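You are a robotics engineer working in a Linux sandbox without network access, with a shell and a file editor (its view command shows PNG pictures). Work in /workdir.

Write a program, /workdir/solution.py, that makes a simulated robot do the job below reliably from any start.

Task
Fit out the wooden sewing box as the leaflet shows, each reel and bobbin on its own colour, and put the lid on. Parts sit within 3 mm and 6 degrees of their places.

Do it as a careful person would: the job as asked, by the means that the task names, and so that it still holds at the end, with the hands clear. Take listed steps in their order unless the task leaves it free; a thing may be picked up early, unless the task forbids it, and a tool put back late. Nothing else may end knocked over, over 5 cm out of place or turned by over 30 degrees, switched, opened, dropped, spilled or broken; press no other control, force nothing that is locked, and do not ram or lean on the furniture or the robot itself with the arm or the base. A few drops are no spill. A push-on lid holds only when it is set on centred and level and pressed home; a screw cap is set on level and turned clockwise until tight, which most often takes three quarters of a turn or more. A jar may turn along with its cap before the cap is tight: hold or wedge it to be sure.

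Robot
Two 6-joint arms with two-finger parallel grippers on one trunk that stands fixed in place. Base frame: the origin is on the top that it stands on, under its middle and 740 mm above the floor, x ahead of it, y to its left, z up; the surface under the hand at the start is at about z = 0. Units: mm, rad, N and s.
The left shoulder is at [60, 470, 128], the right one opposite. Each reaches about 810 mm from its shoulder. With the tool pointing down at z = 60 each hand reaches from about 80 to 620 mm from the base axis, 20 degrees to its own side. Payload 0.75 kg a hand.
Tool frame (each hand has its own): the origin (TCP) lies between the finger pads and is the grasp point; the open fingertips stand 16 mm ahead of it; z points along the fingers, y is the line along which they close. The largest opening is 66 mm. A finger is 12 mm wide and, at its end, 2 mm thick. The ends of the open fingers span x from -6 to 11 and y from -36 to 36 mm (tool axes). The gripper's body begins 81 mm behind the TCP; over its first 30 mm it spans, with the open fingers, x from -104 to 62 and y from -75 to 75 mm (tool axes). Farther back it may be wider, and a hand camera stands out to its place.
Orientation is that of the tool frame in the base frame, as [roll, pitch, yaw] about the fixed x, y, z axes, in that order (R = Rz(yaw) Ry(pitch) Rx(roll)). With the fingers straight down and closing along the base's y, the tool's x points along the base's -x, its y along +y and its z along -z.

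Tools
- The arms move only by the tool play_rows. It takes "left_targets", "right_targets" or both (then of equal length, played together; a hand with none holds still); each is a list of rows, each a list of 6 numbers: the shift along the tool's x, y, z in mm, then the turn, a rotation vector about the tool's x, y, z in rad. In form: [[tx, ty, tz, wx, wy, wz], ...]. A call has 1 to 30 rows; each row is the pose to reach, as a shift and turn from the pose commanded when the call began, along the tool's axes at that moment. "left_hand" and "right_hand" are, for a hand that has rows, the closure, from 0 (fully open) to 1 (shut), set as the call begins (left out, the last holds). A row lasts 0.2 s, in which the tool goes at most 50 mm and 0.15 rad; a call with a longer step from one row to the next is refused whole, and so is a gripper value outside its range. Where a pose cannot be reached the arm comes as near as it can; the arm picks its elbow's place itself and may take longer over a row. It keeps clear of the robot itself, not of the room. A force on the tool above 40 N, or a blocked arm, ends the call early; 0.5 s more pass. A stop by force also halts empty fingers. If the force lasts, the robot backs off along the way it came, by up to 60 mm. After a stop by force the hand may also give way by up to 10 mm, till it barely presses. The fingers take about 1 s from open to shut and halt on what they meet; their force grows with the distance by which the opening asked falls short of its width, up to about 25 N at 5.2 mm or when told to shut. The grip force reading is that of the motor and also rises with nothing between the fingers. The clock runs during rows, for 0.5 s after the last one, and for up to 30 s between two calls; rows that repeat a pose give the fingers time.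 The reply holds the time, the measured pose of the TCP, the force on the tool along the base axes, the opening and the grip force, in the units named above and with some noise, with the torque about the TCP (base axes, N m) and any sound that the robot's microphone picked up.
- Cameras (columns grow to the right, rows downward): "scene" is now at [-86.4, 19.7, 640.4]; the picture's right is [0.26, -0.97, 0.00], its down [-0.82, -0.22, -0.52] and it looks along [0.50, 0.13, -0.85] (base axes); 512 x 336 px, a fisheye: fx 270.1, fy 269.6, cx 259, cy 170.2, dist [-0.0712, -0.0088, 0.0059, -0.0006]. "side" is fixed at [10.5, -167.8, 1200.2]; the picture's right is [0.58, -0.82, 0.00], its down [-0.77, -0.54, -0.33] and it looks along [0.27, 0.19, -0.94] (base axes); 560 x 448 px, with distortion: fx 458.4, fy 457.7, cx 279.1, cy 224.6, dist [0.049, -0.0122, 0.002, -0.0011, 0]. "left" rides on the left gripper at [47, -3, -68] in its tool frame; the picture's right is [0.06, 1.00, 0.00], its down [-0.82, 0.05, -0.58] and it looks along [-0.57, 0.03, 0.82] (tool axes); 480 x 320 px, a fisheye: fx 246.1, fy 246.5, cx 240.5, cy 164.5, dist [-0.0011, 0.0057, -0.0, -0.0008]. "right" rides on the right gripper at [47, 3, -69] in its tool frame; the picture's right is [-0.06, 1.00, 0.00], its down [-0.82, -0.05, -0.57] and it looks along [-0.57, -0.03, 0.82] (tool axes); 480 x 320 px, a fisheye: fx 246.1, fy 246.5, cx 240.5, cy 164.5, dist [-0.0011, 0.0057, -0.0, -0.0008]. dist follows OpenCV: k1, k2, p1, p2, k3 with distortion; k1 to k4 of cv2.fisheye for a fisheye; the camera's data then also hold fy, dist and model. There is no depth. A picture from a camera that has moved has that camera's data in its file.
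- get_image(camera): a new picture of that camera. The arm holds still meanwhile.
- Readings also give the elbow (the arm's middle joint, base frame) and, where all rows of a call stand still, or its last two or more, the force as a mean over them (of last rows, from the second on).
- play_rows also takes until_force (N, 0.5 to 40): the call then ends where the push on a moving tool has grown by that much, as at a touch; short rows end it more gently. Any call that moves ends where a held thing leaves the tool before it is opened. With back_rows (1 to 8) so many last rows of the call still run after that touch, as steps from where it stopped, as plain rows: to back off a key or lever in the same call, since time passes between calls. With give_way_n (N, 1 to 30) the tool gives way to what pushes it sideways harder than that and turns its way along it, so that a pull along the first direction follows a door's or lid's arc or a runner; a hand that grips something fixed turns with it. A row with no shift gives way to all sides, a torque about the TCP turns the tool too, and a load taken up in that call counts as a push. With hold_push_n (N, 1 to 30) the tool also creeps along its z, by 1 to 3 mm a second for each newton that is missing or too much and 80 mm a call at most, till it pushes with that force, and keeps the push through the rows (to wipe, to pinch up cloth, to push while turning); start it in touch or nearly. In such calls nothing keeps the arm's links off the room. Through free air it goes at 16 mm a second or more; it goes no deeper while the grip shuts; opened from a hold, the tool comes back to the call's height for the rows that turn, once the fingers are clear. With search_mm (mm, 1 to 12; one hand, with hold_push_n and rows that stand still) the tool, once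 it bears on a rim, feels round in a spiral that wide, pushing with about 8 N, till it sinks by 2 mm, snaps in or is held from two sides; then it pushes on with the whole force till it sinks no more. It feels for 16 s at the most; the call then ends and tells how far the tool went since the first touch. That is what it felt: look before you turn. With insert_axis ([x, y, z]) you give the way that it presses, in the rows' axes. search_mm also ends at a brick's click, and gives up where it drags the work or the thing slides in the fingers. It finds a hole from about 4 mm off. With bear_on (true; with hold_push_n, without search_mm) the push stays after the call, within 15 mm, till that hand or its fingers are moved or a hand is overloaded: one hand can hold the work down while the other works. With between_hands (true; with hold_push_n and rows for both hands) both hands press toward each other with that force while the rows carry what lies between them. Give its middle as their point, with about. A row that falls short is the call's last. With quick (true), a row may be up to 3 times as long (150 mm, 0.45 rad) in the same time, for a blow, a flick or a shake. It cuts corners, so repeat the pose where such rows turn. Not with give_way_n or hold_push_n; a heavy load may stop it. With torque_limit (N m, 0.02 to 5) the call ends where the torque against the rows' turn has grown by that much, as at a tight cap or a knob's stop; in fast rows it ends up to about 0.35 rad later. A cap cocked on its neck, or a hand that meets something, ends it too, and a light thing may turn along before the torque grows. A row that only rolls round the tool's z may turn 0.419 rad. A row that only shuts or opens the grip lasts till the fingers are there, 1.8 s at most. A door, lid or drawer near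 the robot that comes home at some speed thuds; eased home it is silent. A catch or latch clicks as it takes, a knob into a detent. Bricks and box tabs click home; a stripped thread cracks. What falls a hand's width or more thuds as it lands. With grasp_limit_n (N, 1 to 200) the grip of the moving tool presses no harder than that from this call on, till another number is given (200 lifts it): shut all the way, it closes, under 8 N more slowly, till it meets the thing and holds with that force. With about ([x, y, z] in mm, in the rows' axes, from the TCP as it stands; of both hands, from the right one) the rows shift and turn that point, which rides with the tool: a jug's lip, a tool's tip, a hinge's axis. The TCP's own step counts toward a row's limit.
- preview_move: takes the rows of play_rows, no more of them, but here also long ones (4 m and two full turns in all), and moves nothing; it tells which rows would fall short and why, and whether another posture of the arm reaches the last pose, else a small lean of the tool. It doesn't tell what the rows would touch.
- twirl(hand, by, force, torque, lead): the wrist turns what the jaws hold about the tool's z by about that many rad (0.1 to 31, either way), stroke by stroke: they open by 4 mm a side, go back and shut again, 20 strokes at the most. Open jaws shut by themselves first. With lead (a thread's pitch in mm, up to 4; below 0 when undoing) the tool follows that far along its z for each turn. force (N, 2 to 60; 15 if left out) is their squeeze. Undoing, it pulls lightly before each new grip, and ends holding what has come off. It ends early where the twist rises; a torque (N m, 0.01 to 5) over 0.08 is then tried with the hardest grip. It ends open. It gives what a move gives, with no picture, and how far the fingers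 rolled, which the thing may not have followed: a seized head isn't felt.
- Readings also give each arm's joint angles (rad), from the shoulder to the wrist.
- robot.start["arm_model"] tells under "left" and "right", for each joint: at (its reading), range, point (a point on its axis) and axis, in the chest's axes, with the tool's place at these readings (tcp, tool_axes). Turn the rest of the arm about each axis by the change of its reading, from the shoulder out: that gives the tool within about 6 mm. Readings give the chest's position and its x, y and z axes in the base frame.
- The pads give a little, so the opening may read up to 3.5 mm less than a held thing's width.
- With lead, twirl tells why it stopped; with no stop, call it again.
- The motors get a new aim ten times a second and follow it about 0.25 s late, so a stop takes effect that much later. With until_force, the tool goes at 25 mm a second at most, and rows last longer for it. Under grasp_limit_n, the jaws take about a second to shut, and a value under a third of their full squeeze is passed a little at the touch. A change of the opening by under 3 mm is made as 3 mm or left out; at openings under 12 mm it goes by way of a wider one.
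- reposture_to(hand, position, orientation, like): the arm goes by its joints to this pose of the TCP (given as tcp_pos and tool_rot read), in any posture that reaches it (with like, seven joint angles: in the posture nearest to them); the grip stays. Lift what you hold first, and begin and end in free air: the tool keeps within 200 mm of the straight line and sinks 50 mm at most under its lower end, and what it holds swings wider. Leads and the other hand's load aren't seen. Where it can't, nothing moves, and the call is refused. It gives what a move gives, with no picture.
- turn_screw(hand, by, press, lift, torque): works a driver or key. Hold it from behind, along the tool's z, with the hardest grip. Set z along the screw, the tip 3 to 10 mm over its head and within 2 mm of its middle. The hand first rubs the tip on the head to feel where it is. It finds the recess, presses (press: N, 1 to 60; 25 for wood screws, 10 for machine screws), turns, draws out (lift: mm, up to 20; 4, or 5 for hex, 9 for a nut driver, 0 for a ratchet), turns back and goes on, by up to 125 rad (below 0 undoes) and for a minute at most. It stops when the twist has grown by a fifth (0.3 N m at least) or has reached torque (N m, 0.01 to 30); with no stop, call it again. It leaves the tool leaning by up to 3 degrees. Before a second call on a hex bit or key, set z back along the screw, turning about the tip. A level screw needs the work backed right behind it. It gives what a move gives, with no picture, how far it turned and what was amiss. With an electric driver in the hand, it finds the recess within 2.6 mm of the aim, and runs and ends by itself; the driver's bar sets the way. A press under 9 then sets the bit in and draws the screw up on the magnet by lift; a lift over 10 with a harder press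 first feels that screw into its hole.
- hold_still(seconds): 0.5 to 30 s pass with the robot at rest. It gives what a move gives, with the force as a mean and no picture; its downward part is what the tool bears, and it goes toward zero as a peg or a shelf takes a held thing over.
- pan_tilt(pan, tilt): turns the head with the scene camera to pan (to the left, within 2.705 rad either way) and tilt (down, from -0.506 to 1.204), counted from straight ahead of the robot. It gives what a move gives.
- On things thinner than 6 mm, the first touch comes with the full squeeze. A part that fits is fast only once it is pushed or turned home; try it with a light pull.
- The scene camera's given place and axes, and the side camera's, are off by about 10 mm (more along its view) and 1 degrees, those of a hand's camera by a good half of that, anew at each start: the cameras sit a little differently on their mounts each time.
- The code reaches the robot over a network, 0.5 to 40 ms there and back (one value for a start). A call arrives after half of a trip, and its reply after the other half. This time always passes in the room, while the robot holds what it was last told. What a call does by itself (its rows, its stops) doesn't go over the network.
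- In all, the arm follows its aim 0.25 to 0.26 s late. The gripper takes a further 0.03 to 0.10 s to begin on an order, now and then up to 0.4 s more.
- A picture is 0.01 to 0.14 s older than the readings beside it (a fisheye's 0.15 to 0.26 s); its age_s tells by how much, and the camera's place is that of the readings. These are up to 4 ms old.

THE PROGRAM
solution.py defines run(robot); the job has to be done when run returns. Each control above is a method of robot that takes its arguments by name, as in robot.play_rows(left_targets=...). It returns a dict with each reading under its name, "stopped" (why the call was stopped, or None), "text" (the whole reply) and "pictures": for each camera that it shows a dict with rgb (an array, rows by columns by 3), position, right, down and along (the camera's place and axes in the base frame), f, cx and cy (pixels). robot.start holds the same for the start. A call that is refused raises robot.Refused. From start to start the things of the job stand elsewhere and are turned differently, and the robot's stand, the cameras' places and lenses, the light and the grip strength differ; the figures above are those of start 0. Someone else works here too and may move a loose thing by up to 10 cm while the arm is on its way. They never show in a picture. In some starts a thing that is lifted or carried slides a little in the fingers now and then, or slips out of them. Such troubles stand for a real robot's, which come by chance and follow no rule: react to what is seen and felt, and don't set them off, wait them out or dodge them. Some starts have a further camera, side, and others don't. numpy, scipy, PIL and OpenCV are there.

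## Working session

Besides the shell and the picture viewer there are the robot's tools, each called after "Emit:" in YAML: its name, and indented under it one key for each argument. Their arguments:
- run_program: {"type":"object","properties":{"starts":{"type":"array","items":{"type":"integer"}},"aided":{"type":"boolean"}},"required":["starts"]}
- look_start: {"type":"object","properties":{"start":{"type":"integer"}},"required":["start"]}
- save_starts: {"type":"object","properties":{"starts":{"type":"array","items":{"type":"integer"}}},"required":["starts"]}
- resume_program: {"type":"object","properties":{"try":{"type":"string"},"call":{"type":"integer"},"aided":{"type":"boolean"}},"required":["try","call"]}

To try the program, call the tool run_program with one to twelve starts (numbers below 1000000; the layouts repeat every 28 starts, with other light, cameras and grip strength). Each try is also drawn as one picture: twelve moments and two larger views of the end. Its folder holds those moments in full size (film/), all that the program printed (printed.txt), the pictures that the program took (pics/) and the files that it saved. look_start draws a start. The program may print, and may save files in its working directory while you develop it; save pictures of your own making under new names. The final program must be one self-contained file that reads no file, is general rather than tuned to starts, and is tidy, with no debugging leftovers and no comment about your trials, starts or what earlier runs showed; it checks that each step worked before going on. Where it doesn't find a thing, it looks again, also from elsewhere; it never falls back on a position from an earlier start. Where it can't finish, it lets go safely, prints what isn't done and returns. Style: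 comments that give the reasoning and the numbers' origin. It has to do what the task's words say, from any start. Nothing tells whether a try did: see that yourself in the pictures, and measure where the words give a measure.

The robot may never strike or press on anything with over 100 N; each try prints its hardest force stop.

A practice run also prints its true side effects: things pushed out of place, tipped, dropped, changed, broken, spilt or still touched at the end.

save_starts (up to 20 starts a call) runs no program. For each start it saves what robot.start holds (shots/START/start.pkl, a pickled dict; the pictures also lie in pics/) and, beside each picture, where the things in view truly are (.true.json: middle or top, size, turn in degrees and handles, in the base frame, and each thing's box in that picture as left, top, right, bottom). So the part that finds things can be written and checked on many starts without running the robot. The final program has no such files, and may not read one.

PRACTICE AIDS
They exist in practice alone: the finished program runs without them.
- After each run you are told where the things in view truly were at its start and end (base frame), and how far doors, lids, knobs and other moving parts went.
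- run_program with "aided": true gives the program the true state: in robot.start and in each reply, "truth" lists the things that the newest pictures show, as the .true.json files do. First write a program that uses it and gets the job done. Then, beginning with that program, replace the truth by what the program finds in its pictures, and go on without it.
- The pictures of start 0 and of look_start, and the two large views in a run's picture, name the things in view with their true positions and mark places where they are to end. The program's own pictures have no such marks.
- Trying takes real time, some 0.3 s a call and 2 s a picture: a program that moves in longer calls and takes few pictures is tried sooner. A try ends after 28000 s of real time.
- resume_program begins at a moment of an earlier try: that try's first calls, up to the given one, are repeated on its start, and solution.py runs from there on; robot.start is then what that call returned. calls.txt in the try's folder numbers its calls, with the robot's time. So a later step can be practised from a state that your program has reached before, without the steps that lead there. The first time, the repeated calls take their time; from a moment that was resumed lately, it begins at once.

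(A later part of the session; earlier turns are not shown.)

```bash
cd /workdir && cat src/l_job.py
```

```text
# ----------------------------------------------------------------------------------------------
# The job
# ----------------------------------------------------------------------------------------------
def rise_of(part, T):
    """The height of a part's underside at T; of a divider or the lid, that of its highest corner."""
    return T[2, 3] + (0 if part.round else np.abs(T[2, :2]) @ part.solids[0][3:5])


class Job(Finder):
    def approach(self, arm, thing, plan):
        """Bring the open hand over a thing and look again. Returns whether the plan still suits."""
        part, start = thing.shape, squared(thing.shape, thing.T)
        target, opening = start @ plan.take, opening_to_take(self.room, plan.span)
        over = shifted(target, way_in(target, start) * (above(target, start) - target)[2, 3])
        try:
            self.rise(arm)
            self.travel(arm, over, **arm.opened(opening))
            if not arm.reaches(target):
                raise Trouble("the hand would come too near to the robot")
        except Trouble:
            note("refused", sys.exc_info()[1])
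            self.room.refused.append((arm.side, target))
            return False
        view = self.look(arm)
        arm.plan, thing.T = plan, start
        if arm.mate.held:
            return bool(self.refit(thing, [view], 7))
        self.notice(view, [thing] if part.round else ())
        # The rack's turn may have been settled only now, which swaps a divider's ends.
        if norm(gap(thing.T, start)[3:]) > 0.3:
            return False
        if not self.refit(thing, [view], 7):
            thing.lose()
            self.notice(view)
            return False
        before, now = (pose_costs(self.room, arm.side, T @ plan.take, thing, T, opening, lenient=True)
                       for T in (start, thing.T))
        suits = np.isfinite(now) and now < before + 6
        if not suits and norm(gap(thing.T, start)[:3]) < 3:
            self.room.refused.append((arm.side, target))
        return suits

    def grasp(self, arm, thing):
        """Go down round the thing, shut the fingers, and check that they hold it."""
        plan, target = arm.plan, thing.T @ arm.plan.take
        way = way_in(target, thing.T)
        try:
            arm.come_down(shifted(target, 6 * way), way)
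        except Trouble:
            self.room.refused.append((arm.side, target))
            raise
        if self.refit(thing, [self.look(arm)], 2) is False:
            if not arm.mate.held:
                thing.lose()
            raise Trouble("the " + thing.name + " has been moved")
        # For the 4 mm edges of a lying divider, the fingertips have to bear on what it lies on.
        target = raised(thing.T @ plan.take, -3 if thing.shape.flat and plan.span > 10 else 0)
        arm.creep(np.eye(4), target, 1.2)
        arm.grip(0)
        note("grasp", gap(arm.tool, target)[:3], arm.width)
        if not arm.holds():
            self.let_go(arm, opening_to_take(self.room, plan.span))
            thing.score = 0.0
            if not (thing.shape.round or arm.mate.held):
                thing.lose()
            raise Trouble("the fingers missed the " + thing.name)
        # The pads centre the thing. From here on its axes are those in which it will be left.
        hold = inv(arm.tool) @ thing.T
        hold[1, 3] -= (hold @ plan.take)[1, 3]
        arm.held, thing.handled, thing.taken_at = thing, True, thing.T
        arm.hold = arm.first_hold = hold @ plan.take @ inv(plan.leave)

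    def choose(self, thing):
        """The best next move for a thing, of those whose poses the robot allows; a tight one if there is no other."""
        room = self.room
        rounds = (15, 0, False), (7, 0, False), (13, 0, True), (7, 3, False), (9, 3, True)
        for room.gap, room.daring, room.cornered in rounds:
            for _ in range(25):
                plan = next_move(room, thing)
                if plan is None:
                    break
                # What the robot refuses also depends on the other arm and on the fingers' opening.
                arm = self.arms[plan.side]
                self.park(arm.mate)
                arm.grip(opening_to_take(room, plan.span))
                poses = squared(thing.shape, thing.T) @ plan.take, plan.goal @ plan.leave
                refused = [(plan.side, T) for T in poses if not arm.reaches(T, False)]
                if not refused:
                    return plan
                note("preview refused", plan.cost)
                room.refused += refused
        room.refused.clear()
        thing.score = 0.0
        raise Trouble("no hand can get at the " + thing.name)

    def fell_in(self, thing):
        """Whether a thing that slipped from the fingers has dropped into its seat."""
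        middle = apply(self.rig.box() @ thing.seat, UP * thing.shape.height / 2)
        if thing.T is not None and norm(thing.middle - middle) < 4:
            thing.seated = True
            self.inspect(thing, [])
        return thing.seated

    def take(self, thing):
        """Find a thing and pick it up. Returns the arm that holds it, or None if that needs another go."""
        part = thing.shape
        for _ in range(3):
            if thing.T is None:
                self.seek(thing)
                if self.fell_in(thing):
                    return None
            if thing.T is not None and part.round and (part.shiny or lean(thing.T) > 0.06 or thing.score < part.clear):
                self.study(thing)
            if thing.T is not None:
                break
        else:
            raise Trouble("the " + thing.name + " is not to be found")
        plan = self.choose(thing)
        note("==", thing.name, plan.side, plan.onto, plan.cost, thing.T[:3, 3], lean(thing.T))
        arm = self.arms[plan.side]
        if not self.approach(arm, thing, plan):
            return None
        self.grasp(arm, thing)
        self.lift(arm)
        return arm

    def lift(self, arm):
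        """Lift what the hand has just taken. If the rack comes along with a divider, put it back and try again.

        Leant outward by over the slot's play of 2.5 degrees, a divider jams; leant inward, it sheds the rack."""
        rack, start, foot = self.room.rack, arm.tool, arm.held.T[:3, 3]
        racked = arm.held in dict(self.groups(rack)[0]) if rack.T is not None else False
        for inward in (2 * DEG, 4 * DEG, 6 * DEG):
            if racked:
                turn = rack.T[:3, 0] * inward * round(apply(inv(rack.T), foot)[1] / 32)
                arm.line(pose(foot, rot(turn)) @ pose(-foot) @ start, 8)
            self.rise(arm, 3)
            view = self.measure_load(arm, fresh=True)[0]
            if not racked or inward > 5 * DEG or self.stands(rack, view):
                return
            arm.come_down(raised(start, 20))
            arm.creep(np.eye(4), start, 2)

    def let_go(self, arm, opening, seated=False):
        self.carry(arm)
        arm.grip(opening)
        if arm.held:
            arm.held.seated, arm.held = seated, None
        self.rise(arm, 3)

    def post_helper(self, arm):
        """Bring the other hand's camera to where it sees the held thing from the side, and the box with it."""
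        helper, part, seat = arm.mate, arm.held.shape, self.rig.box() @ arm.held.seat
        toward, lens = bearing(helper.side, seat[:3, 3]), self.lens[helper.side]
        options = np.array(list(itertools.product(toward + np.arange(-6, 7) * 0.25, np.array([50, 60, 68]) * DEG,
                                                  (230, 270, 320), (70, 95, 120))))
        poses = np.array([camera_pose(np.r_[seat[:2, 3], z], *option) for *option, z in options])
        outline = outline_balls(part)[:, :3]
        P = np.vstack([apply(raised(seat, part.gate + 11), outline), apply(raised(seat, 15), outline)])
        shown = np.array([lens.sees(lens.pixels(apply(inv(T @ self.rig.mount(helper.side)), P))).mean() for T in poses])
        azimuth, slant, distance, _ = options.T
        # Best is a low, near view square to the thing's length that shows it both above the box and in it.
        cost = 3 * np.cos(azimuth - heading(seat)) ** 2 + abs(azimuth - toward) / 2 + distance / 100 - 2 * slant
        poses = poses[np.argsort(cost - 8 * shown)]
        for _ in range(3):
            view = self.go_and_look(helper, poses, 25)
            note("helper", view and view.box_fit and view.box_fit.share)
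            if view is None or view.box_fit:
                break
            poses = poses[norm(poses[:, :3, 3] - helper.tool[:3, 3], axis=1) > 50]
        return helper if view and view.box_fit else None

    def respin(self, arm, goals, onto):
        """Choose among goals for the held thing as it now sits in the fingers, and a turn about its axis.

        Returns the goal's index; the thing's axes are turned to suit."""
        thing, part = arm.held, arm.held.shape
        spins = np.array([flat_pose(0, 0, 0, a) for a in np.arange(0, 6.28, np.pi / 12 if part.round else np.pi)])
        cost = np.array([leave_costs(self.room, arm.side, goal @ spins @ inv(arm.hold), thing, goal, onto,
                                     arm.plan.span, lenient=True) for goal in goals])
        note("spin", cost[0, 0], cost.min(1))
        cost[:, 0] -= 3
        if not np.isfinite(cost.min()):
            raise Trouble("there is no room for the hand as it holds the " + thing.name)
        i, k = np.unravel_index(cost.argmin(), cost.shape)
        arm.hold, arm.first_hold = arm.hold @ inv(spins[k]), arm.first_hold @ inv(spins[k])
        return i

    def arrive(self, arm):
        """Carry the held thing to above its seat, and make sure that the box is still there.

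        Returns the arm that watches, if any, and where the thing is to be let go."""
        thing = arm.held
        for attempt in range(3):
            self.rise(arm)
            self.park(arm.mate)
            goals = seat_goals(self.room, thing)
            choice = self.respin(arm, goals, "seat")
            self.travel(arm, above(goals[choice] @ inv(arm.hold), goals[choice]))
            view = self.measure_load(arm)[0]
            helper = None if thing.shape.round else self.post_helper(arm)
            fits = [v.box_fit for v in (self.measure_load(arm, helper) if helper else [view]) if v.box_fit]
            note("arrive", [(f.count, round(f.share, 2)) for f in fits])
            # Through the lid's glass the box is dim, so there it will also do that both cameras find it.
            plain = any(fit.share > (0.58 if thing.shape is LID else 0.66) - 0.1 * attempt for fit in fits)
            if plain or thing.shape is LID and len(fits) > 1:
                return helper, thing.shape.leaves[choice]
            self.find_box_again()
        raise Trouble("the box is not where it should be")

    def height(self, arm):
        """How far the held thing is above its seat."""
        self.carry(arm)
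        off = inv(self.rig.box() @ arm.held.seat) @ arm.held.T
        note("off", off[:3, 3], rotvec(off) / DEG, arm.force)
        return rise_of(arm.held.shape, off)

    def downhill(self, arm):
        """If a divider or the lid has tipped with one end on the box's rim: the way from that end to the other."""
        part, seat = arm.held.shape, self.rig.box() @ arm.held.seat
        off = inv(seat) @ arm.held.T
        ends = off[2, :2] * part.solids[0][3:5]
        return seat[:3, :2] @ (-np.sign(ends) * (np.abs(ends) > 1.5) * (seat[2, 3] + rise_of(part, off) > RIM - 2))

    def centre(self, arm, goal):
        """Steer the held thing, at the height that it has, to within 0.8 mm of a goal. Returns the miss."""
        for strides in range(9):
            miss = gap(goal, arm.tool @ arm.hold)
            if norm(miss[:2]) < 0.8 or strides == 8:
                note("centre", strides, miss[:3])
                return norm(miss[:2])
            arm.creep(arm.hold, raised(goal, -miss[2]))

    def press_home(self, arm, helper, at):
        """Lower a divider that is in its slots, or the lid, till it bears on its seat. Returns whether it does."""
        height = self.height(arm)
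        for sway in (0, 0.6, 1.2, 1.8):
            # Halfway down, the notches of two dividers meet: that takes short strides again.
            if height > 30 and not sway:
                arm.creep(arm.hold, at(27), 3)
            if height < 15 or arm.creep(arm.hold, at(min(height, 22) - 7), 1, sway):
                arm.creep(arm.hold, at(-3), 2.5 - sway, sway)
            self.measure_load(arm, helper)
            height = self.height(arm)
            # Caught on the rim, a corner of the lid is 5.6 mm high: half of that tells the two cases apart.
            if height < (3 if arm.held.shape is LID else 2):
                return True
            if height > arm.held.shape.free:
                break
            arm.come_down(at(height) @ inv(arm.hold))
        return False

    def insert(self, arm):
        """Fit the held thing in its seat and let go."""
        thing, part = arm.held, arm.held.shape
        helper, leave = self.arrive(arm)

        def at(height):
            return shifted(self.rig.box() @ thing.seat @ pose(UP * height, leave[:3, :3]), doubt)

        # What one picture tells least is how far off a small thing is: each attempt allows for another error.
        sight = unit(thing.middle - (arm.tool @ CAMERA[arm.side])[:3, 3]) * (1, 1, 0) * (part.round and part.width < 40)
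        # A long thing tips in the fingers if one end is caught, so it is tried less far past its gate.
        end, bite, aside = leave[2, 3], 9 if part.round else 5, np.zeros(3)
        for attempt in range(6 if part.round else 10):
            doubt = sight * (0, 3, -3, 5.5, 0, -5.5)[attempt % 6] + aside
            if slack(arm.side, arm.joints(at(end) @ inv(arm.hold))) < -0.015:
                raise Trouble("the seat is out of reach as the hand holds the " + thing.name)
            arm.come_down(at(max(part.gate, end) + (8 if part.round else 11)) @ inv(arm.hold))
            self.measure_load(arm, helper)
            note("over", self.height(arm))
            arm.creep(arm.hold, at(max(part.gate - bite, end)), 1, min(0.4 * attempt, 1.0 if part.round else 1.5))
            if not part.round:
                self.measure_load(arm, helper)
            if self.height(arm) > part.free:
                # It has under 1 mm of play, so the next attempt aims 0.5 mm away from an end that was caught.
                aside = aside if part.round else np.clip(aside + 0.5 * self.downhill(arm), -1, 1)
                continue
            if part.flat:
                # Inside the slots it is aimed at their middle: an end that rubs stays behind, and it jams.
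                doubt = np.zeros(3)
                arm.creep(arm.hold, at(part.gate - 13), 2)
                self.measure_load(arm, helper)
                if self.height(arm) > part.free - 3:
                    continue
            if part.round and end < part.gate - bite:
                arm.creep(arm.hold, at(end), 3)
                if self.height(arm) > part.free - 2.5:
                    continue
            # Nothing guides a wide part as it falls the last few mm: off centre it lands on its ring.
            if part.width > 40 and self.centre(arm, at(end)) > 1.4 + 0.3 * attempt:
                continue
            if part.round or self.press_home(arm, helper, at):
                note("attempts", attempt + 1)
                return self.let_go(arm, opening_to_leave(part.width) + 10 * (part is LID), True)
        raise Trouble("the " + thing.name + " would not go in")

    def rested(self, arm, goal):
        """A pose on the table for the held thing, raised by as much as the fingertips stand out under it."""
        balls = hand_balls(arm.plan.span + 12)
        return raised(goal, max(1 - (apply(goal @ inv(arm.hold), balls[:, :3])[:, 2] - balls[:, 3]).min(), 0))

    def set_down(self, arm, goal):
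        """Stand or lay the held thing on the table; going 3 mm too low makes sure that it is down."""
        thing = arm.held
        if lean(goal) < 0.1:
            self.respin(arm, [self.rested(arm, goal)], "table")
        self.travel(arm, above(goal @ inv(arm.hold), goal))
        self.measure_load(arm)
        end = self.rested(arm, goal)
        if not arm.reaches(end @ inv(arm.hold)):
            raise Trouble("the hand would come too near to the robot")
        arm.come_down(raised(end, 12) @ inv(arm.hold))
        arm.creep(arm.hold, raised(end, -3), 2)
        self.let_go(arm, arm.plan.span + 12)
        thing.T, thing.score = goal, 0.7
        self.notice(self.look(arm))

    def hand_over(self, giver, goal):
        """Pass the held thing to the other hand."""
        thing, taker = giver.held, giver.mate
        self.park(taker)
        self.travel(giver, goal @ inv(giver.hold))
        self.measure_load(giver)
        for _ in range(3):
            self.carry(giver)
            seats = seat_goals(self.room, thing)
            options = plans(self.room, thing, thing.T, seats, "seat", [taker.side], [self.figure(giver)])
            if options and self.approach(taker, thing, options[0]):
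                break
        else:
            raise Trouble("the other hand can't take the " + thing.name)
        self.grasp(taker, thing)
        giver.grip(opening_to_take(self.room, giver.plan.span))
        giver.held = None
        giver.line(giver.tool @ pose((0, 0, -50)), 20)
        self.park(giver)
        self.measure_load(taker, fresh=True)

    def deliver(self, arm):
        """Bring the held thing where the arm's plan wants it."""
        thing, plan = arm.held, arm.plan
        if plan.onto == "table":
            return self.set_down(arm, plan.goal)
        if plan.onto == "hand":
            self.hand_over(arm, plan.goal)
            return self.deliver(arm.mate)
        self.insert(arm)
        self.inspect(thing, [self.look(arm)])

    def sits(self, thing, views):
        """Whether these views together show a thing in its seat: True, False, or None if they leave it open."""
        part, seat = thing.shape, self.rig.box() @ thing.seat
        prior = information((3, 3, 1.5), 0.08 if part.round else 0.02)
        fit = max((self.fit(thing, views, raised(seat, dz), prior, (4, 3, 2)) for dz in (0, 4, 8)),
                  key=lambda f: f.share - 0.01 * (f.T[2, 3] - seat[2, 3]))
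        exact = self.fit(thing, views, seat, information(0.3, 0.005), (3, 2))
        off = inv(seat) @ fit.T
        aside = norm(apply(off, UP * part.height / 2)[:2])
        note("sits", thing.name, len(views), fit.count, fit.share, exact.share, aside, rise_of(part, off), lean(off) / DEG)
        # Edges alone won't do: the bare post has the thimble's, and the yellow bobbin has few on its yellow spot.
        there = not part.round or any(presence(v, part, seat, self.backdrop(v, [thing])[0]) > 1 / 3 for v in views)
        note("there", there)
        # Just inside the task's 3 mm and 6 degrees. But a small part can neither hang nor lean halfway down its
        # peg or socket, and the thimble's lower rim is so faint that even two views may put it 7 mm high.
        small = part.round and part.width < 40
        low = rise_of(part, off) < (7.5 if small and len(views) > 1 else 2.5)
        within = aside < 2.8 and low and (small or lean(off) < 5.5 * DEG)
        if there and within and fit.count > 20 and fit.share > 0.45:
            return True
        elsewhere = fit.share > max(0.45, exact.share + 0.12) or exact.share < 0.2 and thing.name != "yellow bobbin"
        return False if fit.count > 60 and (elsewhere or not there) else None

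    def inspect(self, thing, first):
        """Make sure that a thing sits, with up to four views. One that doesn't counts as loose again."""
        part, views, verdict = thing.shape, [], None
        more = self.close_views(apply(self.rig.box() @ thing.seat, UP * part.height), 200 + part.half_length / 2, 30)
        for count, view in enumerate(itertools.chain(first, more), 1):
            if view.box_seen is not None:
                views.append(view)
            for seen in views:
                seen.T = self.rig.box() @ inv(seen.box_seen)
            scene = self.room.scene([thing])
            views = [v for v in views if self.in_view(v, part, self.rig.box() @ thing.seat, scene + v.others) > 0.2]
            # A wide part has play in its ring, and one view can't tell its height from its place.
            if count >= len(first) and len(views) > (part.width > 40):
                verdict = self.sits(thing, views)
            if verdict or len(views) > 3:
                break
        if verdict is False:
            thing.seated, thing.T, thing.score = False, self.rig.box() @ thing.seat, 0.0

    def put_aside(self, arm):
        """Change the arm's plan: the held thing goes onto the table, to be taken anew."""
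        thing, plan, feet = arm.held, arm.plan, [(self.room.feet, np.eye(4))]
        # A divider that is held by its edges can only be laid flat.
        rests = LYING_DIVIDER if thing.shape.flat and plan.span > 10 else [np.eye(4)]
        outline, yaws = outline_balls(thing.shape), heading(thing.taken_at) + np.arange(12) * np.pi / 6
        places = [*free_spots(self.room, thing, [arm.side], 8), thing.taken_at[:2, 3]]
        # On its edge a divider may fall to either side, and then needs room for the fingers beside it.
        for spare, place in itertools.product((75, 55, 4) if thing.shape.flat else (4,), places):
            goals = np.array([flat_pose(*place, 0, yaw) @ rest for yaw in yaws for rest in rests])
            tools = np.array([self.rested(arm, goal) for goal in goals]) @ inv(arm.hold)
            cost = pose_costs(self.room, arm.side, tools, thing, goals[0], plan.span + 12)
            room_left = self.room.distances(placed(goals, outline[:, :3]), outline[:, 3] + spare, [thing], feet)
            cost += np.where(room_left[:, 1:].min(1) > 0, 0, np.inf)
            if np.isfinite(cost.min()):
                plan.goal, plan.onto = goals[cost.argmin()], "table"
                return

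    def recover(self):
        """After trouble, lift the hands clear and see what they still hold."""
        for arm in self.arms.values():
            try:
                arm.play([arm.aim])
                if arm.held and not arm.holds():
                    self.carry(arm)
                    arm.held.lose()
                    arm.held = None
                self.rise(arm)
                if arm.held:
                    self.measure_load(arm)
                    self.rise(arm)
            except FAULTS:
                continue

    def holder(self):
        return next((arm for arm in self.arms.values() if arm.held), None)

    def fit_in(self, thing):
        """Take a thing to its seat, by way of the table or the other hand if need be. Returns whether it sits."""
        troubles = 0
        self.room.refused.clear()
        for _ in range(30):
            if thing.seated or troubles > (11 if self.holder() else 7):
                break
            try:
                arm = self.holder() or self.take(thing)
                if arm:
                    self.deliver(arm)
            except FAULTS as trouble:
                note("TROUBLE", repr(trouble))
                print(trouble)
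                troubles += 1
                self.recover()
                # A new grasp may help; but a divider or the lid is awkward to put down, so it gets more tries first.
                if self.holder() and troubles % (2 if thing.shape.round else 4) == 0:
                    self.put_aside(self.holder())
        if self.holder():
            raise Trouble("the " + thing.name + " can't be put down")
        return thing.seated

    def fit_all(self, things):
        """Fit these things in their order and look them over; what doesn't sit then gets a second go."""
        for _ in range(2):
            for thing in things:
                TAG[0] = thing.name
                if not self.fit_in(thing) and not thing.shape.round:
                    return False
            TAG[0] = "review"
            views = list(itertools.islice(self.close_views(apply(self.rig.box(), UP * 30), 250, 20), 2))
            for thing in [t for t in things if t.seated]:
                self.inspect(thing, views)
            if all(thing.seated for thing in things):
                return True
        return False

    def work(self):
        *parts, lid = self.room.kit
        self.get_ready()
        self.sweep(np.ones(len(TABLE_POINTS), np.float32), lambda: all(t.score > t.shape.clear for t in parts[3:]))
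        for large in (self.room.board, lid, self.room.rack):
            self.examine(large)
        if self.fit_all(parts[:3]) and self.fit_all(parts):
            self.fit_all([lid])

    def stand_down(self, arm):
        """Take a hand clear of the work. What it still holds is lowered till it bears on something, and left there."""
        if arm.held:
            self.carry(arm)
            lowest = apply(arm.held.T, outline_balls(arm.held.shape)[:, :3])[:, 2].min()
            with contextlib.suppress(Trouble):
                arm.creep(np.eye(4), raised(arm.tool, -lowest - 3), 4)
            self.let_go(arm, arm.plan.span + 12)
        self.park(arm)


def run(robot):
    job = Job(robot)
    # Whatever has ended a stage, the hands still have to be taken clear.
    for stage in (job.work, lambda: job.stand_down(job.arms["left"]), lambda: job.stand_down(job.arms["right"])):
        try:
            stage()
        except Exception as trouble:
            note("FATAL", __import__("traceback").format_exc())
            print("Stopped:", trouble)
    left = [thing.name for thing in job.room.kit if not thing.seated]
    print("Not done: " + ", ".join(left) if left else "The box is fitted out and its lid is on.")
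```

```bash
cd /workdir && sed -n 1,260p src/k_find.py
```

```text
# ----------------------------------------------------------------------------------------------
# Finding the things
# ----------------------------------------------------------------------------------------------
WALL = Shape().solid((0, 300), (-1500, 1500), (0, 1200)).block((6, 300), (-1500, 1500), (0, 1200), FELT, 1, False)
# The rack's three slots lie 32 mm apart; the long divider stands in an outer one. The middle one is
# emptied last: alone in an outer slot, a divider is easily wedged by the rack's own weight.
RACK_SLOTS = [flat_pose(0, y, 8) for y in (-32, 32, 0)]
TABLE_POINTS = np.array([(x, y, 15.0) for x in range(-20, 680, 25) for y in range(-500, 660, 25)])


def lying_pose(part, place, yaw):
    middle = flat_pose(*place[:2], place[2] + part.width / 2, yaw)
    return middle @ pose(R=rot((0, part.topples, 0))) @ pose(-UP * part.height / 2)


def group_edges(view, group, T, others):
    """The visible edges of a group of shapes [(shape, place), ...] at T, as those of one thing."""
    parts = []
    for i, (shape, place) in enumerate(group):
        e = visible_edges(view, shape, T @ place, [(s, T @ p) for s, p in group[:i] + group[i + 1:]] + others, 4)
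        parts.append((apply(place, e.P), e.D @ place[:3, :3].T, e.change))
    return Edges(view, *map(np.vstack, zip(*parts)))


class Finder(Worker):
    def __init__(self, robot):
        super().__init__(robot)
        self.lens, self.head_error, self.random = {}, np.eye(4), np.random.default_rng(0)
        # By how many edge points the pictures favour the order in which the rack's dividers are thought to stand.
        self.lead = 0

    def head_view(self):
        """A picture of the whole table, with the arms out of the way."""
        self.robot.pan_tilt(pan=0.0, tilt=1.05)
        self.robot.hold_still(seconds=0.5)
        view = View(self.robot.get_image(camera="scene")["pictures"]["scene"])
        view.T, view.others = self.head_error @ view.T, [self.figure(arm) for arm in self.arms.values()]
        return view

    def calibrate_head(self, view):
        """Put the head's camera right by the box, once the hands have measured where that is."""
        explain(view, view.others)
        for _, T in match(view, [(BOX, np.eye(4))], turned_about(self.rig.box(), (-0.03, 0, 0.03)), 60, 3)[:1]:
            fit = Fit(lambda T: [visible_edges(view, BOX, T, view.others)], T, information(20, 0.015), (4, 3, 2, 2))
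            note("head", fit.count, fit.share, gap(fit.T, self.rig.box()) * (1, 1, 1, 57, 57, 57))
            if fit.share > 0.6:
                self.head_error = self.rig.box() @ inv(fit.T)
                view.T = self.head_error @ view.T

    def find_large(self, view, group, yaws, but, lying=np.eye(4), centres=((330, -300), (330, 0), (330, 300))):
        """The correlation and the pose of a large thing's best match anywhere in the head's view."""
        explain(view, self.room.scene(but) + view.others)
        rough = [found for x, y in centres
                 for found in match(view, group, [flat_pose(x, y, 0, yaw) @ lying for yaw in yaws], 230, 6)]
        fine = [found for _, T in sorted(rough, key=lambda f: -f[0])[:4]
                for found in match(view, group, turned_about(T, np.arange(-2, 3) * 3 * DEG), 16, 4)]
        return max(fine, key=lambda f: f[0], default=(0, None))

    def find_box(self, view, last=None):
        group = [(BOX, np.eye(4))] + [(thing.shape, thing.seat) for thing in self.room.kit if thing.seated]
        yaws = np.arange(24) * 15 * DEG if last is None else heading(last) + np.arange(-4, 5) * 12 * DEG
        score, T = self.find_large(view, group, yaws, [self.room.box, *self.room.kit])
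        note("box", score)
        if score < 0.55:
            raise Trouble("the box is not to be seen")
        self.rig.put_box(T, 20)

    def find_walls(self, view, margin):
        """Put the walls where the view shows them, less a margin. The left arm's foot takes up y to 572 mm."""
        walls = self.room.walls
        for axis in (0, 1):
            at = find_wall(view, axis, self.room.scene(walls.values()) + view.others)
            note("wall", axis, at)
            if at and (axis not in walls or -30 < at - walls[axis].T[axis, 3] < 110):
                wall = walls.setdefault(axis, Thing("wall", WALL))
                wall.T = flat_pose(0, 0, 0, axis * np.pi / 2) @ flat_pose(max(at - margin, 566), 0)

    def find_rack(self, view):
        """Find the rack, with the dividers that have not been taken from it."""
        room = self.room
        slots = {thing: slot for thing, slot in zip(room.kit, RACK_SLOTS) if not thing.handled}
        group = [(RACK, np.eye(4))] + [(thing.shape, slot) for thing, slot in slots.items()]
        score, T = self.find_large(view, group, np.arange(24) * 15 * DEG, [room.rack, *slots])
        note("rack", score)
        if score > 0.5:
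            room.rack.T, self.lead = T, 0
            for thing, slot in slots.items():
                thing.T = T @ slot

    def find_lid(self, view):
        lid = self.room.kit[-1]
        score, T = self.find_large(view, [(LID, np.eye(4))], np.arange(18) * 10 * DEG, [lid])
        note("lid", score)
        lid.T = T if score > 0.5 else None

    def overview(self, view, margin):
        """Find the large things in the head's view, each in what those before it leave unexplained."""
        room = self.room
        for thing in (room.rack, room.board, room.leaflet, *room.kit):
            thing.T = None
        self.find_rack(view)
        self.find_lid(view)
        score, T = self.find_large(view, [(BOARD, np.eye(4))], np.arange(-3, 4) * 10 * DEG, [room.board])
        room.board.T = T if score > 0.25 else None
        # The leaflet stands behind the work, facing the robot: it is sought within 230 mm of the table's far middle.
        score, T = self.find_large(view, [(LEAFLET, np.eye(4))], np.arange(-3, 4) * 8 * DEG, [room.leaflet],
                                   LEAFLET_LEAN, [(540, 40)])
        room.leaflet.T = T if score > 0.35 else None
        self.find_walls(view, margin)

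    def calibrate(self, arm, count=6):
        """Look at the box from several sides: that tells the arm's errors, and where the box is."""
        seen = 0
        looks = (0, 30, 280), (0.8, 25, 260), (-0.8, 25, 260), (0, 50, 300), (1.6, 20, 230), (-1.6, 20, 230)
        for turn, slant, distance in looks[:count]:
            middle = apply(self.rig.box(), (0, 0, 30))
            poses = [camera_pose(middle, bearing(arm.side, middle) + turn * k, (slant + more) * DEG, distance + farther)
                     for k in (1, 0.7) for more, farther in ((0, 0), (12, 0), (12, 50), (25, 50))]
            view = self.go_and_look(arm, poses, (55, 30, 20)[min(seen, 2)])
            seen += bool(view and view.box_fit)
            note("calibrate", arm.side, view and view.box_fit and (view.box_fit.count, round(view.box_fit.share, 2)))
        return seen

    def showing(self, lens, cameras):
        """How well each of these camera poses shows each of the table's points, from 0 to 1."""
        Q = np.einsum("npi,nij->npj", TABLE_POINTS - cameras[:, None, :3, 3], cameras[:, :3, :3]).astype(np.float32)
        return lens.sees(lens.pixels(Q)) * np.clip((520 - norm(Q, axis=2)) / 150, 0, 1).astype(np.float32)

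    def sweep(self, weights, done, in_box=()):
        """Take the pictures that show the most of the table's points by their weights, till done() holds."""
        options = []
        for arm in self.arms.values() if not done() else ():
            poses = np.array([camera_pose(np.array([x, y, 0.0]), bearing(arm.side, (x, y)) + turn, slant * DEG, 320)
                              for x in range(110, 600, 90) for y in range(-440, 600, 90)
                              for turn in (-1.5, -0.75, 0, 0.75, 1.5) for slant in (10, 30)])
            poses = poses[slack(arm.side, self.rig.joints(arm.side, poses)) > 0.08]
            options.append((arm, poses, self.showing(self.lens[arm.side], poses @ self.rig.mount(arm.side))))
        need, last = np.ones(len(TABLE_POINTS), np.float32), None
        while not done():
            gains = [np.minimum(shown, need) @ weights * (1.5 if arm is last else 1) for arm, _, shown in options]
            (arm, poses, shown), gain = max(zip(options, gains), key=lambda o: o[1].max())
            if gain.max() < 30 * weights.mean():
                return
            order, last = np.argsort(-gain)[:12], arm
            self.park(arm.mate)
            view = self.go_and_look(arm, poses[order])
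            shown[order] = 0
            if view:
                self.notice(view, in_box=in_box)
                rays = TABLE_POINTS - view.T[:3, 3]
                clear = cast(self.room.scene(self.room.kit), view.T[:3, 3], unit(rays))[0] > norm(rays, axis=1) - 30
                seen = self.showing(self.lens[arm.side], view.T[None])[0] * np.where(clear, 0.8, 0.2)
                need = np.maximum(need - seen, 0)
                note("sweep", arm.side, gain.max(), need.mean())

    def in_view(self, view, shape, T, scene):
        """The share of a shape's edges that the view should show, and from near enough."""
        eye = view.T[:3, 3]
        P = apply(T, shape.edges(apply(inv(T), eye), 8)[0])
        P = P[::len(P) // 150 + 1]
        far = norm(P - eye, axis=1)
        return np.mean(view.sees(view.project(P), 4) & (far < 480) & (cast(scene, eye, unit(P - eye))[0] > far - 12))

    def groups(self, thing):
        """The ways a large thing may look: the rack, with what it still holds, either way round."""
        room = self.room
        if thing is not room.rack:
            return [[(thing, np.eye(4))]]
        inside = [(t, inv(thing.T) @ t.T) for t in room.kit[:3] if t.T is not None and not t.seated]
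        inside = [(t, place) for t, place in inside if norm(place[:3, 3]) < 50 and lean(place) < 0.2]
        return [[(thing, np.eye(4))] + [(t, flat_pose(0, 0, 0, turn) @ place) for t, place in inside]
                for turn in (0, np.pi)]

    def outvoted(self, view, ways, T, scene):
        """Whether this view and those before it show the dividers in the rack at T the second way round.

        The two ways look so alike that a shadow can pass for the difference. So only the sharp
        edges that one has and the other lacks, such as the long divider's ends, get a vote."""
        for vote, way, other in zip((1, -1), ways, ways[::-1]):
            edges = group_edges(view, way, T, scene)
            apart = np.hstack([clearances(*thing, edges.P[:, None], np.zeros(1)) for thing in other]).min(1)
            plane, weight = edges.measure(T, 2)
            self.lead += vote * np.sum((apart > 4) & (weight > 0.3) & (np.abs(edges.misfit(T, plane)[0]) < 2))
        swapped, self.lead = bool(self.lead < 0), abs(self.lead)
        return swapped

    def check_large(self, view, thing):
        """Measure the rack, the board, the leaflet or the lid anew if the view shows enough of it."""
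        groups = self.groups(thing)
        scene = self.room.scene([t for t, _ in groups[0]]) + view.others
        seen = self.in_view(view, thing.shape, thing.T, scene)
        # The rack's long parallel edges let half of it fit in more than one place.
        if seen < max(0.55 if thing is self.room.rack else 0.35, thing.score - 0.15):
            return
        explain(view, scene)
        found, prior = [], information((5, 5, 1), (0.005, 0.005, 0.05))
        ways = [[(t.shape, place) for t, place in group] for group in groups]
        # Near its last place first, then as far off as someone may have moved it (100 mm, and a margin).
        for reach, turns in ((40, (-3, 0, 3)), (125, range(-24, 25, 8))):
            for way in ways:
                for score, T in match(view, way, turned_about(thing.T, np.array(turns) * DEG), reach, 3)[:1]:
                    fit = Fit(lambda T: [group_edges(view, way, T, scene)], T, prior, (8, 5, 3, 2))
                    note("large", thing.name, reach, seen, score, fit.count, fit.share, gap(fit.T, thing.T)[:2])
                    if score > 0.3 and fit.count > 60 and fit.share > 0.45:
                        found.append((fit.share + score, fit.T))
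            if found:
                T = max(found, key=lambda f: f[0])[1]
                group = groups[len(ways) > 1 and self.outvoted(view, ways, T, scene)]
                note("lead", self.lead, group is not groups[0])
                T = step(thing.T, gap(T, thing.T) * (1, 1, 0, 0, 0, 1))
                for t, place in group:
                    t.T, t.score = T @ place, seen
                return

    def resting_poses(self, thing, place):
        """The ways in which a round part may stand or lie at this place."""
        room, part, board = self.room, thing.shape, self.room.board.T
        under = room.scene([*room.kit[:-1], *room.walls.values()])
        level = 500 - np.median([cast(under, np.r_[place[:2] + d, 500], -UP[None])[0][0]
                                 for d in ((7, 0), (-4, 6), (-4, -6))])
        level = 8 if 8 < level < 26 and norm(place[:2] - room.box.T[:2, 3]) > 170 else level
        poses, seat = [flat_pose(*place[:2], level)], room.box.T @ thing.seat
        if norm(place[:2] - seat[:2, 3]) < 20:
            # Caught on the edge of its seat, it leans by about 0.16 rad.
            poses += [seat] + [raised(seat, 4) @ pose(R=rot((0.16 * np.cos(a), 0.16 * np.sin(a), 0))) for a in range(6)]
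        if board is not None:
            # On the board a bobbin sits on a collar; over its edge a part leans with one side on the table.
            local = apply(inv(board), place)[:2]
            inside = (104, 123) - np.abs(local)
            if inside.min() > 0 and part.height < 15:
                poses.append(flat_pose(*place[:2], 15))
            for k in np.flatnonzero((np.abs(inside) < part.width / 2 + part.height / 4) & (inside.min() > -part.width)):
                axis = np.cross(UP, board[:3, k]) * np.sign(local[k])
                poses += [pose((*place[:2], 0.4 * part.width * tilt), rot(axis * tilt)) for tilt in (0.22, 0.36)]
                poses += [flat_pose(*place[:2], 8 - min(level, 8))]
        if part.width < 40:
            poses += [lying_pose(part, (*place[:2], level), k * np.pi / 6) for k in range(6 if part.flips else 12)]
        return poses

    def judge(self, view, thing, poses, reach, scene, count=2):
        """The best few of these poses for a part, slid by up to reach mm and fitted, with scores from 0 to 1."""
        part, judged = thing.shape, [(0.0, poses[0])]
        group, prior = [(part, np.eye(4))], information((3, 3, 0.5), (0.06, 0.06, 0.1))
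        grain = np.clip(norm(poses[0][:3, 3] - view.T[:3, 3]) / view.f, part.width / 20, 2.5)
        if part.shiny:
            found = match_outline(view, part, poses, reach, scene)
        else:
            found = match(view, group, poses, reach, grain, scene)
        for likeness, T in found[:count]:
            if likeness > max(0.25, found[0][0] - 0.06 * count) and self.in_view(view, part, T, scene) > 0.6:
                fit = Fit(lambda T: [visible_edges(view, part, T, scene, 1.5)], T, prior, (3, 2))
                if part.shiny:
                    score = (likeness + sum(f[0] for f in match(view, group, [T], 1.5 * grain, grain, scene))) / 2
                else:
                    score = 0.65 * likeness + 0.35 * fit.share * min(1, fit.count / 25)
                judged.append((score, fit.T))
        return sorted(judged, key=lambda j: -j[0])

    def backdrop(self, view, but):
        """Explain a view by all but these things. Returns that scene, and where the table and the box show."""
```

```bash
cd /workdir && sed -n 260,509p src/k_find.py
```

```text
        """Explain a view by all but these things. Returns that scene, and where the table and the box show."""
        room, fixed = self.room, self.room.things(but)
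        scene = [(t.shape, t.T) for t in fixed] + [(room.feet, np.eye(4)), *view.others]
        explain(view, scene)
        ground = [-1] + [i for i, t in enumerate(fixed) if t is room.board or t.shape is LID]
        inside = [i for i, t in enumerate(fixed) if t is room.box or t.seated]
        return scene, np.isin(view.behind, ground), np.isin(view.behind, inside)

    def place_of(self, view, uv, scene):
        """Where the middle of a part seen at this pixel would be; None if that is too far off to tell."""
        eye, ray = view.T[:3, 3], view.T[:3, :3] @ view.rays(uv)
        place = eye + ray * (cast(scene, eye, ray[None])[0][0] + 14 / min(ray[2], -0.1))
        near = norm(place - eye) < 470 and -50 < place[0] < 760 and -520 < place[1] < 700 and ray[2] < -0.4
        return place if near else None

    def confirm(self, view, thing, scene, others):
        """Whether the view shows a part where it was. One that it should show and doesn't is given up."""
        if self.in_view(view, thing.shape, thing.T, scene + others) < 0.85:
            return False
        score, T = self.judge(view, thing, [thing.T], 16, scene)[0]
        if score < thing.shape.clear:
            other = self.judge(view, thing, self.resting_poses(thing, thing.middle), 16, scene)[0]
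            score, T = other if other[0] > score else (score, T)
        note("check", thing.name, score, thing.score)
        if score > thing.shape.clear - 0.3:
            thing.T = T if score > thing.score - 0.1 else thing.T
            thing.score = min(0.9, max(score, thing.score) + 0.02)
        else:
            thing.score -= 0.2
            if thing.score < thing.shape.clear - 0.3:
                thing.lose()
        return score > thing.shape.clear

    def notice(self, view, but=(), in_box=()):
        """Check all that should be in a picture, and search it for parts that are missing or have moved.

        Only the things in_box are sought in the box as well: its shadows would pass for the dull ones."""
        room, eye = self.room, view.T[:3, 3]
        for thing in (room.rack, room.board, room.leaflet, room.kit[-1]):
            if thing.T is not None and not thing.seated and thing not in but:
                self.check_large(view, thing)
        held = [arm.held for arm in self.arms.values()]
        parts = [t for t in room.kit if t.shape.round and not t.seated and t not in but and t not in held]
        scene, ground, inside = self.backdrop(view, parts)
        sure = [thing for thing in parts if thing.T is not None and self.confirm(
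            view, thing, scene, [(t.shape, t.T) for t in parts if t.T is not None and t is not thing])]
        offers = []
        for thing in [t for t in parts if t not in sure and t.score < 0.85 and not t.shape.shiny]:
            usable, reach = ground | inside & (thing in in_box), thing.shape.width / 3 + 6
            places = [self.place_of(view, uv, scene) for uv in blobs(view, usable, thing.shape)]
            places = [p for p in places if p is not None and not any(t.score > 0.82 and norm(
                np.cross(t.middle - eye, unit(p - eye))) < 0.6 * max(t.shape.width, t.shape.height) for t in parts)]
            offers += [(*self.judge(view, thing, self.resting_poses(thing, place), reach, scene)[0], thing)
                       for place in places[:3]]
        for offer in sorted(offers, key=lambda o: -o[0]):
            self.accept(*offer, parts)
        for thing in [t for t in parts if t.shape.shiny and t not in sure]:
            scene, ground, inside = self.backdrop(view, [thing])
            places = [self.place_of(view, uv, scene) for uv in glints(view, ground | inside & (thing in in_box))]
            for place in [p for p in places if p is not None][:4]:
                score, T = self.judge(view, thing, self.resting_poses(thing, place), 15, scene)[0]
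                middle = apply(T, (0, 0, thing.shape.height / 2))
                if room.distances(middle[None, None], np.zeros(1), [thing], [(room.feet, np.eye(4))]).min() > 2.5:
                    self.accept(score, T, thing, ())

    def accept(self, score, T, thing, parts):
        """Take T for a part's pose if that is its best so far, and better than what else was thought to be there."""
        middle = apply(T, (0, 0, thing.shape.height / 2))
        rivals = [t for t in parts
                  if t.T is not None and norm(t.middle - middle) < (t.shape.width + thing.shape.width) * 0.45]
        if score > max([thing.shape.clear - 0.15] + [t.score for t in (thing, *rivals)]) \
                and all(norm(middle - place) > 15 for place in thing.not_at):
            note("found", thing.name, score, middle.round(), lean(T))
            for rival in rivals:
                rival.lose()
            thing.T, thing.score = T, score

    def close_views(self, point, distance=200, slant=38):
        """Pictures of a point from one side after another, each by the nearer arm if that can."""
        for turn in (0.9, -0.9, 0.0, 1.9, -1.9, np.pi):
            for arm in sorted(self.arms.values(), key=lambda a: norm(point - SHOULDER[a.side])):
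                if not arm.held:
                    azimuth = bearing(arm.side, point) + turn
                    poses = [camera_pose(point, azimuth + aside, (slant + more) * DEG, distance + farther)
                             for farther in (0, 40, 90) for more in (0, -14, 12, -28) for aside in (0, 0.3, -0.3)]
                    self.park(arm.mate)
                    view = self.go_and_look(arm, poses)
                    if view:
                        yield view
                        break

    def study(self, thing):
        """Look at a round part from three sides and settle how it stands or lies, if it is there at all."""
        part, middle, views, guesses = thing.shape, thing.middle, [], []
        for view in self.close_views(middle):
            self.notice(view, [thing])
            scene = self.backdrop(view, [thing])[0]
            if self.in_view(view, part, thing.T, scene) > 0.7:
                views.append((view, scene))
                guesses += self.judge(view, thing, [thing.T, *self.resting_poses(thing, middle)], 16, scene, 3)
            if len(views) == 3:
                break
        if not views:
            return
        # A pose that is right in one picture only has the wrong height or lean: the others show it elsewhere.
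        judged = max(([self.judge(view, thing, [T], 4, scene)[0] for view, scene in views]
                      for _, T in sorted(guesses, key=lambda g: -g[0])[:7]), key=lambda js: sum(j[0] for j in js))
        scores, T = np.array([j[0] for j in judged]) + 1e-6, judged[0][1]
        note("study", thing.name, scores, lean(T), T[:3, 3])
        if scores.mean() < part.clear - 0.24:
            thing.not_at.append(middle)
            thing.lose()
        else:
            thing.T = step(T, np.average([gap(j[1], T) for j in judged], 0, scores ** 4))
            thing.score = max(scores.max(), part.clear + 0.05)

    def seek(self, thing):
        """Look for a thing: round its last place, in the box, then everywhere."""
        room = self.room
        if not thing.shape.round:
            return self.seek_large(thing)
        weights = [np.ones(len(TABLE_POINTS), np.float32)]
        if thing.last is not None:
            away = norm((TABLE_POINTS - thing.last[:3, 3])[:, :2], axis=1)
            weights.insert(0, np.float32(np.exp(-0.5 * (away / 80) ** 2)))
        for weight in weights:
            self.sweep(weight, lambda: thing.T is not None, [thing] if thing.handled else ())
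            if thing.T is None and thing.handled:
                for view in self.close_views(apply(room.box.T, (0, 0, 30)), 260, 18):
                    self.notice(view, in_box=[thing])
                    if thing.T is not None:
                        return
        if thing.T is None:
            thing.not_at.clear()

    def find_fallen(self, thing, views):
        """Search views for a divider or the lid in any pose near its last place. Returns the share met, and the pose.

        Of many random poses the best are kept and scattered anew, ever less widely and on sharper clues."""
        room, part = self.room, thing.shape
        middle, half = np.array(part.solids[0][:3]), np.array(part.solids[0][3:6])
        along, across = half * (1, 0, 0), half * ((0, 0, 1) if part.flat else (0, 1, 0))
        sides = [(along, across), (across, along), (across - 10 * unit(across), along)]
        lines = np.array([np.linspace(k * a - b, k * a + b, 8) for a, b in sides for k in (-1, 1)])
        outline = lines[:4].reshape(-1, 3)
        for view in views:
            explain(view, room.scene([thing]) + view.others)
        images = [clues(view, part.colour) for view in views]
        last = flat_pose(*apply(thing.last, middle)[:2], 0, heading(thing.last))
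        poses = np.array([raised(last, z) @ pose(R=rot((k * (np.pi / 8 if part.flat else 0.03), 0, 0)))
                          for z in (2, 15, 30, 45, 60, 72) for k in range(-4, 4)])
        poses = scattered(poses, 4000, (15, 28, 28), 0.15, self.random)
        for blur, keep, spread in ((5, 1500, 6), (3.5, 600, 4), (2.5, 300, 2.5), (1.5, 100, 1.5), (1.2, 4, 0)):
            poses = poses[np.abs(placed(poses, outline)[..., 2].min(1) - 36) < 38 + blur]
            score = sum(match_plate(view, cv2.GaussianBlur(image, (0, 0), blur) * (blur / 2, blur / 2, 1), lines, poses)
                        for view, image in zip(views, images))
            # Only the best of those that are much alike stays, and none that cuts into something.
            poses = poses[np.argsort(-score)]
            cells = np.round(np.c_[poses[:, :3, 3] / 3, poses[:, :3, 0] * 40, poses[:, 2, 1:3] * 10] / blur)
            poses = poses[np.sort(np.unique(cells, axis=0, return_index=True)[1])[:3 * keep + 100]]
            d = room.distances(placed(poses, 0.9 * outline), np.zeros(len(outline)), [thing, room.rack]).min(1)
            poses = poses[d > -1 - blur][:keep]
            if spread:
                poses = scattered(poses, 35, *spread * np.array([(1.5, 1, 1), (0.04, 0.01, 0.01)]), self.random)
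        # The notches settle which edge is up, and the slide along it.
        guesses = [T @ pose((slide, 0, 0), rot((roll, 0, 0))) @ pose(-middle)
                   for T in poses for roll in (0, np.pi) for slide in (0, -8, 8, -16, 16)]
        # What slips at once drops back to where it was taken from.
        guesses += [thing.taken_at @ pose((slide, 0, 0)) for slide in (0, -8, 8)]
        others = room.scene([thing])
        fits = [Fit(lambda T: [visible_edges(view, part, T, others + view.others, 4, True) for view in views],
                    T, information(4, 0.1), (4, 3, 2)) for T in guesses if lean(T) < 2.4]
        note("guesses", [(fit.count, round(fit.share, 2), fit.T[:3, 3]) for fit in fits[-3:]])
        return max(((fit.share, fit.T) for fit in fits if fit.count > 100), key=lambda f: f[0], default=(0, None))

    def seek_large(self, thing):
        """Look for the lid or a divider: round the place where it fell, then with the head and from nearby."""
        room = self.room
        if thing.handled:
            aim = thing.last[:3, 3] * (1, 1, 0) + (0, 0, 30) + self.random.normal(size=3) * (12, 12, 0)
            views = list(itertools.islice(self.close_views(aim, 270, self.random.uniform(22, 36)), 4))
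            share, T = self.find_fallen(thing, views) if views else (0, None)
            note("fallen", share, T if T is None else (T[:3, 3], lean(T)))
            if share > 0.6:
                thing.T, thing.score = T, 1.0
                return
        for arm in self.arms.values():
            self.park(arm)
        view = self.head_view()
        if thing.shape is LID:
            self.find_lid(view)
        elif thing.handled:
            yaws = np.arange(18) * 10 * DEG
            score, T = self.find_large(view, [(thing.shape, np.eye(4))], yaws, [thing], LYING_DIVIDER[0])
            note("lying", score)
            thing.last = T if score > 0.6 else thing.last
        else:
            self.find_rack(view)
        large = thing if thing.shape is LID else room.rack
        large.score = 0.0
        self.examine(large)

    def examine(self, large):
        """Measure a large thing from nearby, if only the head has seen it so far.

        Of the rack, most has to be seen, and its order has to lead by 15 points: 60 mm of edge."""
        def known():
            return large.score > 0.7 and self.lead > 15 if large is self.room.rack else large.score > 0

        if large.T is not None and not known():
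            for view in itertools.islice(self.close_views(large.T[:3, 3], 280, 25), 4):
                self.check_large(view, large)
                if known():
                    return

    def find_box_again(self):
        """Someone has moved the box: find it with the head, then with a free hand."""
        for arm in self.arms.values():
            self.park(arm)
        self.find_box(self.head_view(), self.rig.box())
        self.calibrate(next(arm for arm in self.arms.values() if not arm.held), 3)

    def get_ready(self):
        for arm in self.arms.values():
            arm.sync()
            # Something dark behind a finger hides its outline; then the hand turns aside.
            for turn in (0, 0.5, -0.5):
                self.travel(arm, PARK[arm.side] @ flat_pose(0, 0, 0, turn), **arm.opened(FULL_OPENING))
                view = arm.look()
                if arm.learn_mount(view):
                    break
            # What the camera shows well: 12 px clear of the fingers and of the picture's rim.
            view.free = cv2.erode(view.free.astype(np.uint8), np.ones((25, 25)), borderValue=0) > 0
            self.lens[arm.side] = view
        # Till it is calibrated, the head's camera misplaces the walls by up to 45 mm; then by 15, a hand's by 6.
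        view = self.head_view()
        self.find_box(view)
        self.overview(view, 45)
        for arm in self.arms.values():
            self.calibrate(arm)
            self.park(arm)
        self.calibrate_head(view)
        self.overview(view, 15)
        corner = self.go_and_look(self.arms["left"], [camera_pose(np.array([x, y, 0.0]), 0.8, 45 * DEG, 300)
                                                      for y in (560, 520, 470) for x in (560, 500)])
        if corner:
            self.find_walls(corner, 6)
            self.notice(corner)
```

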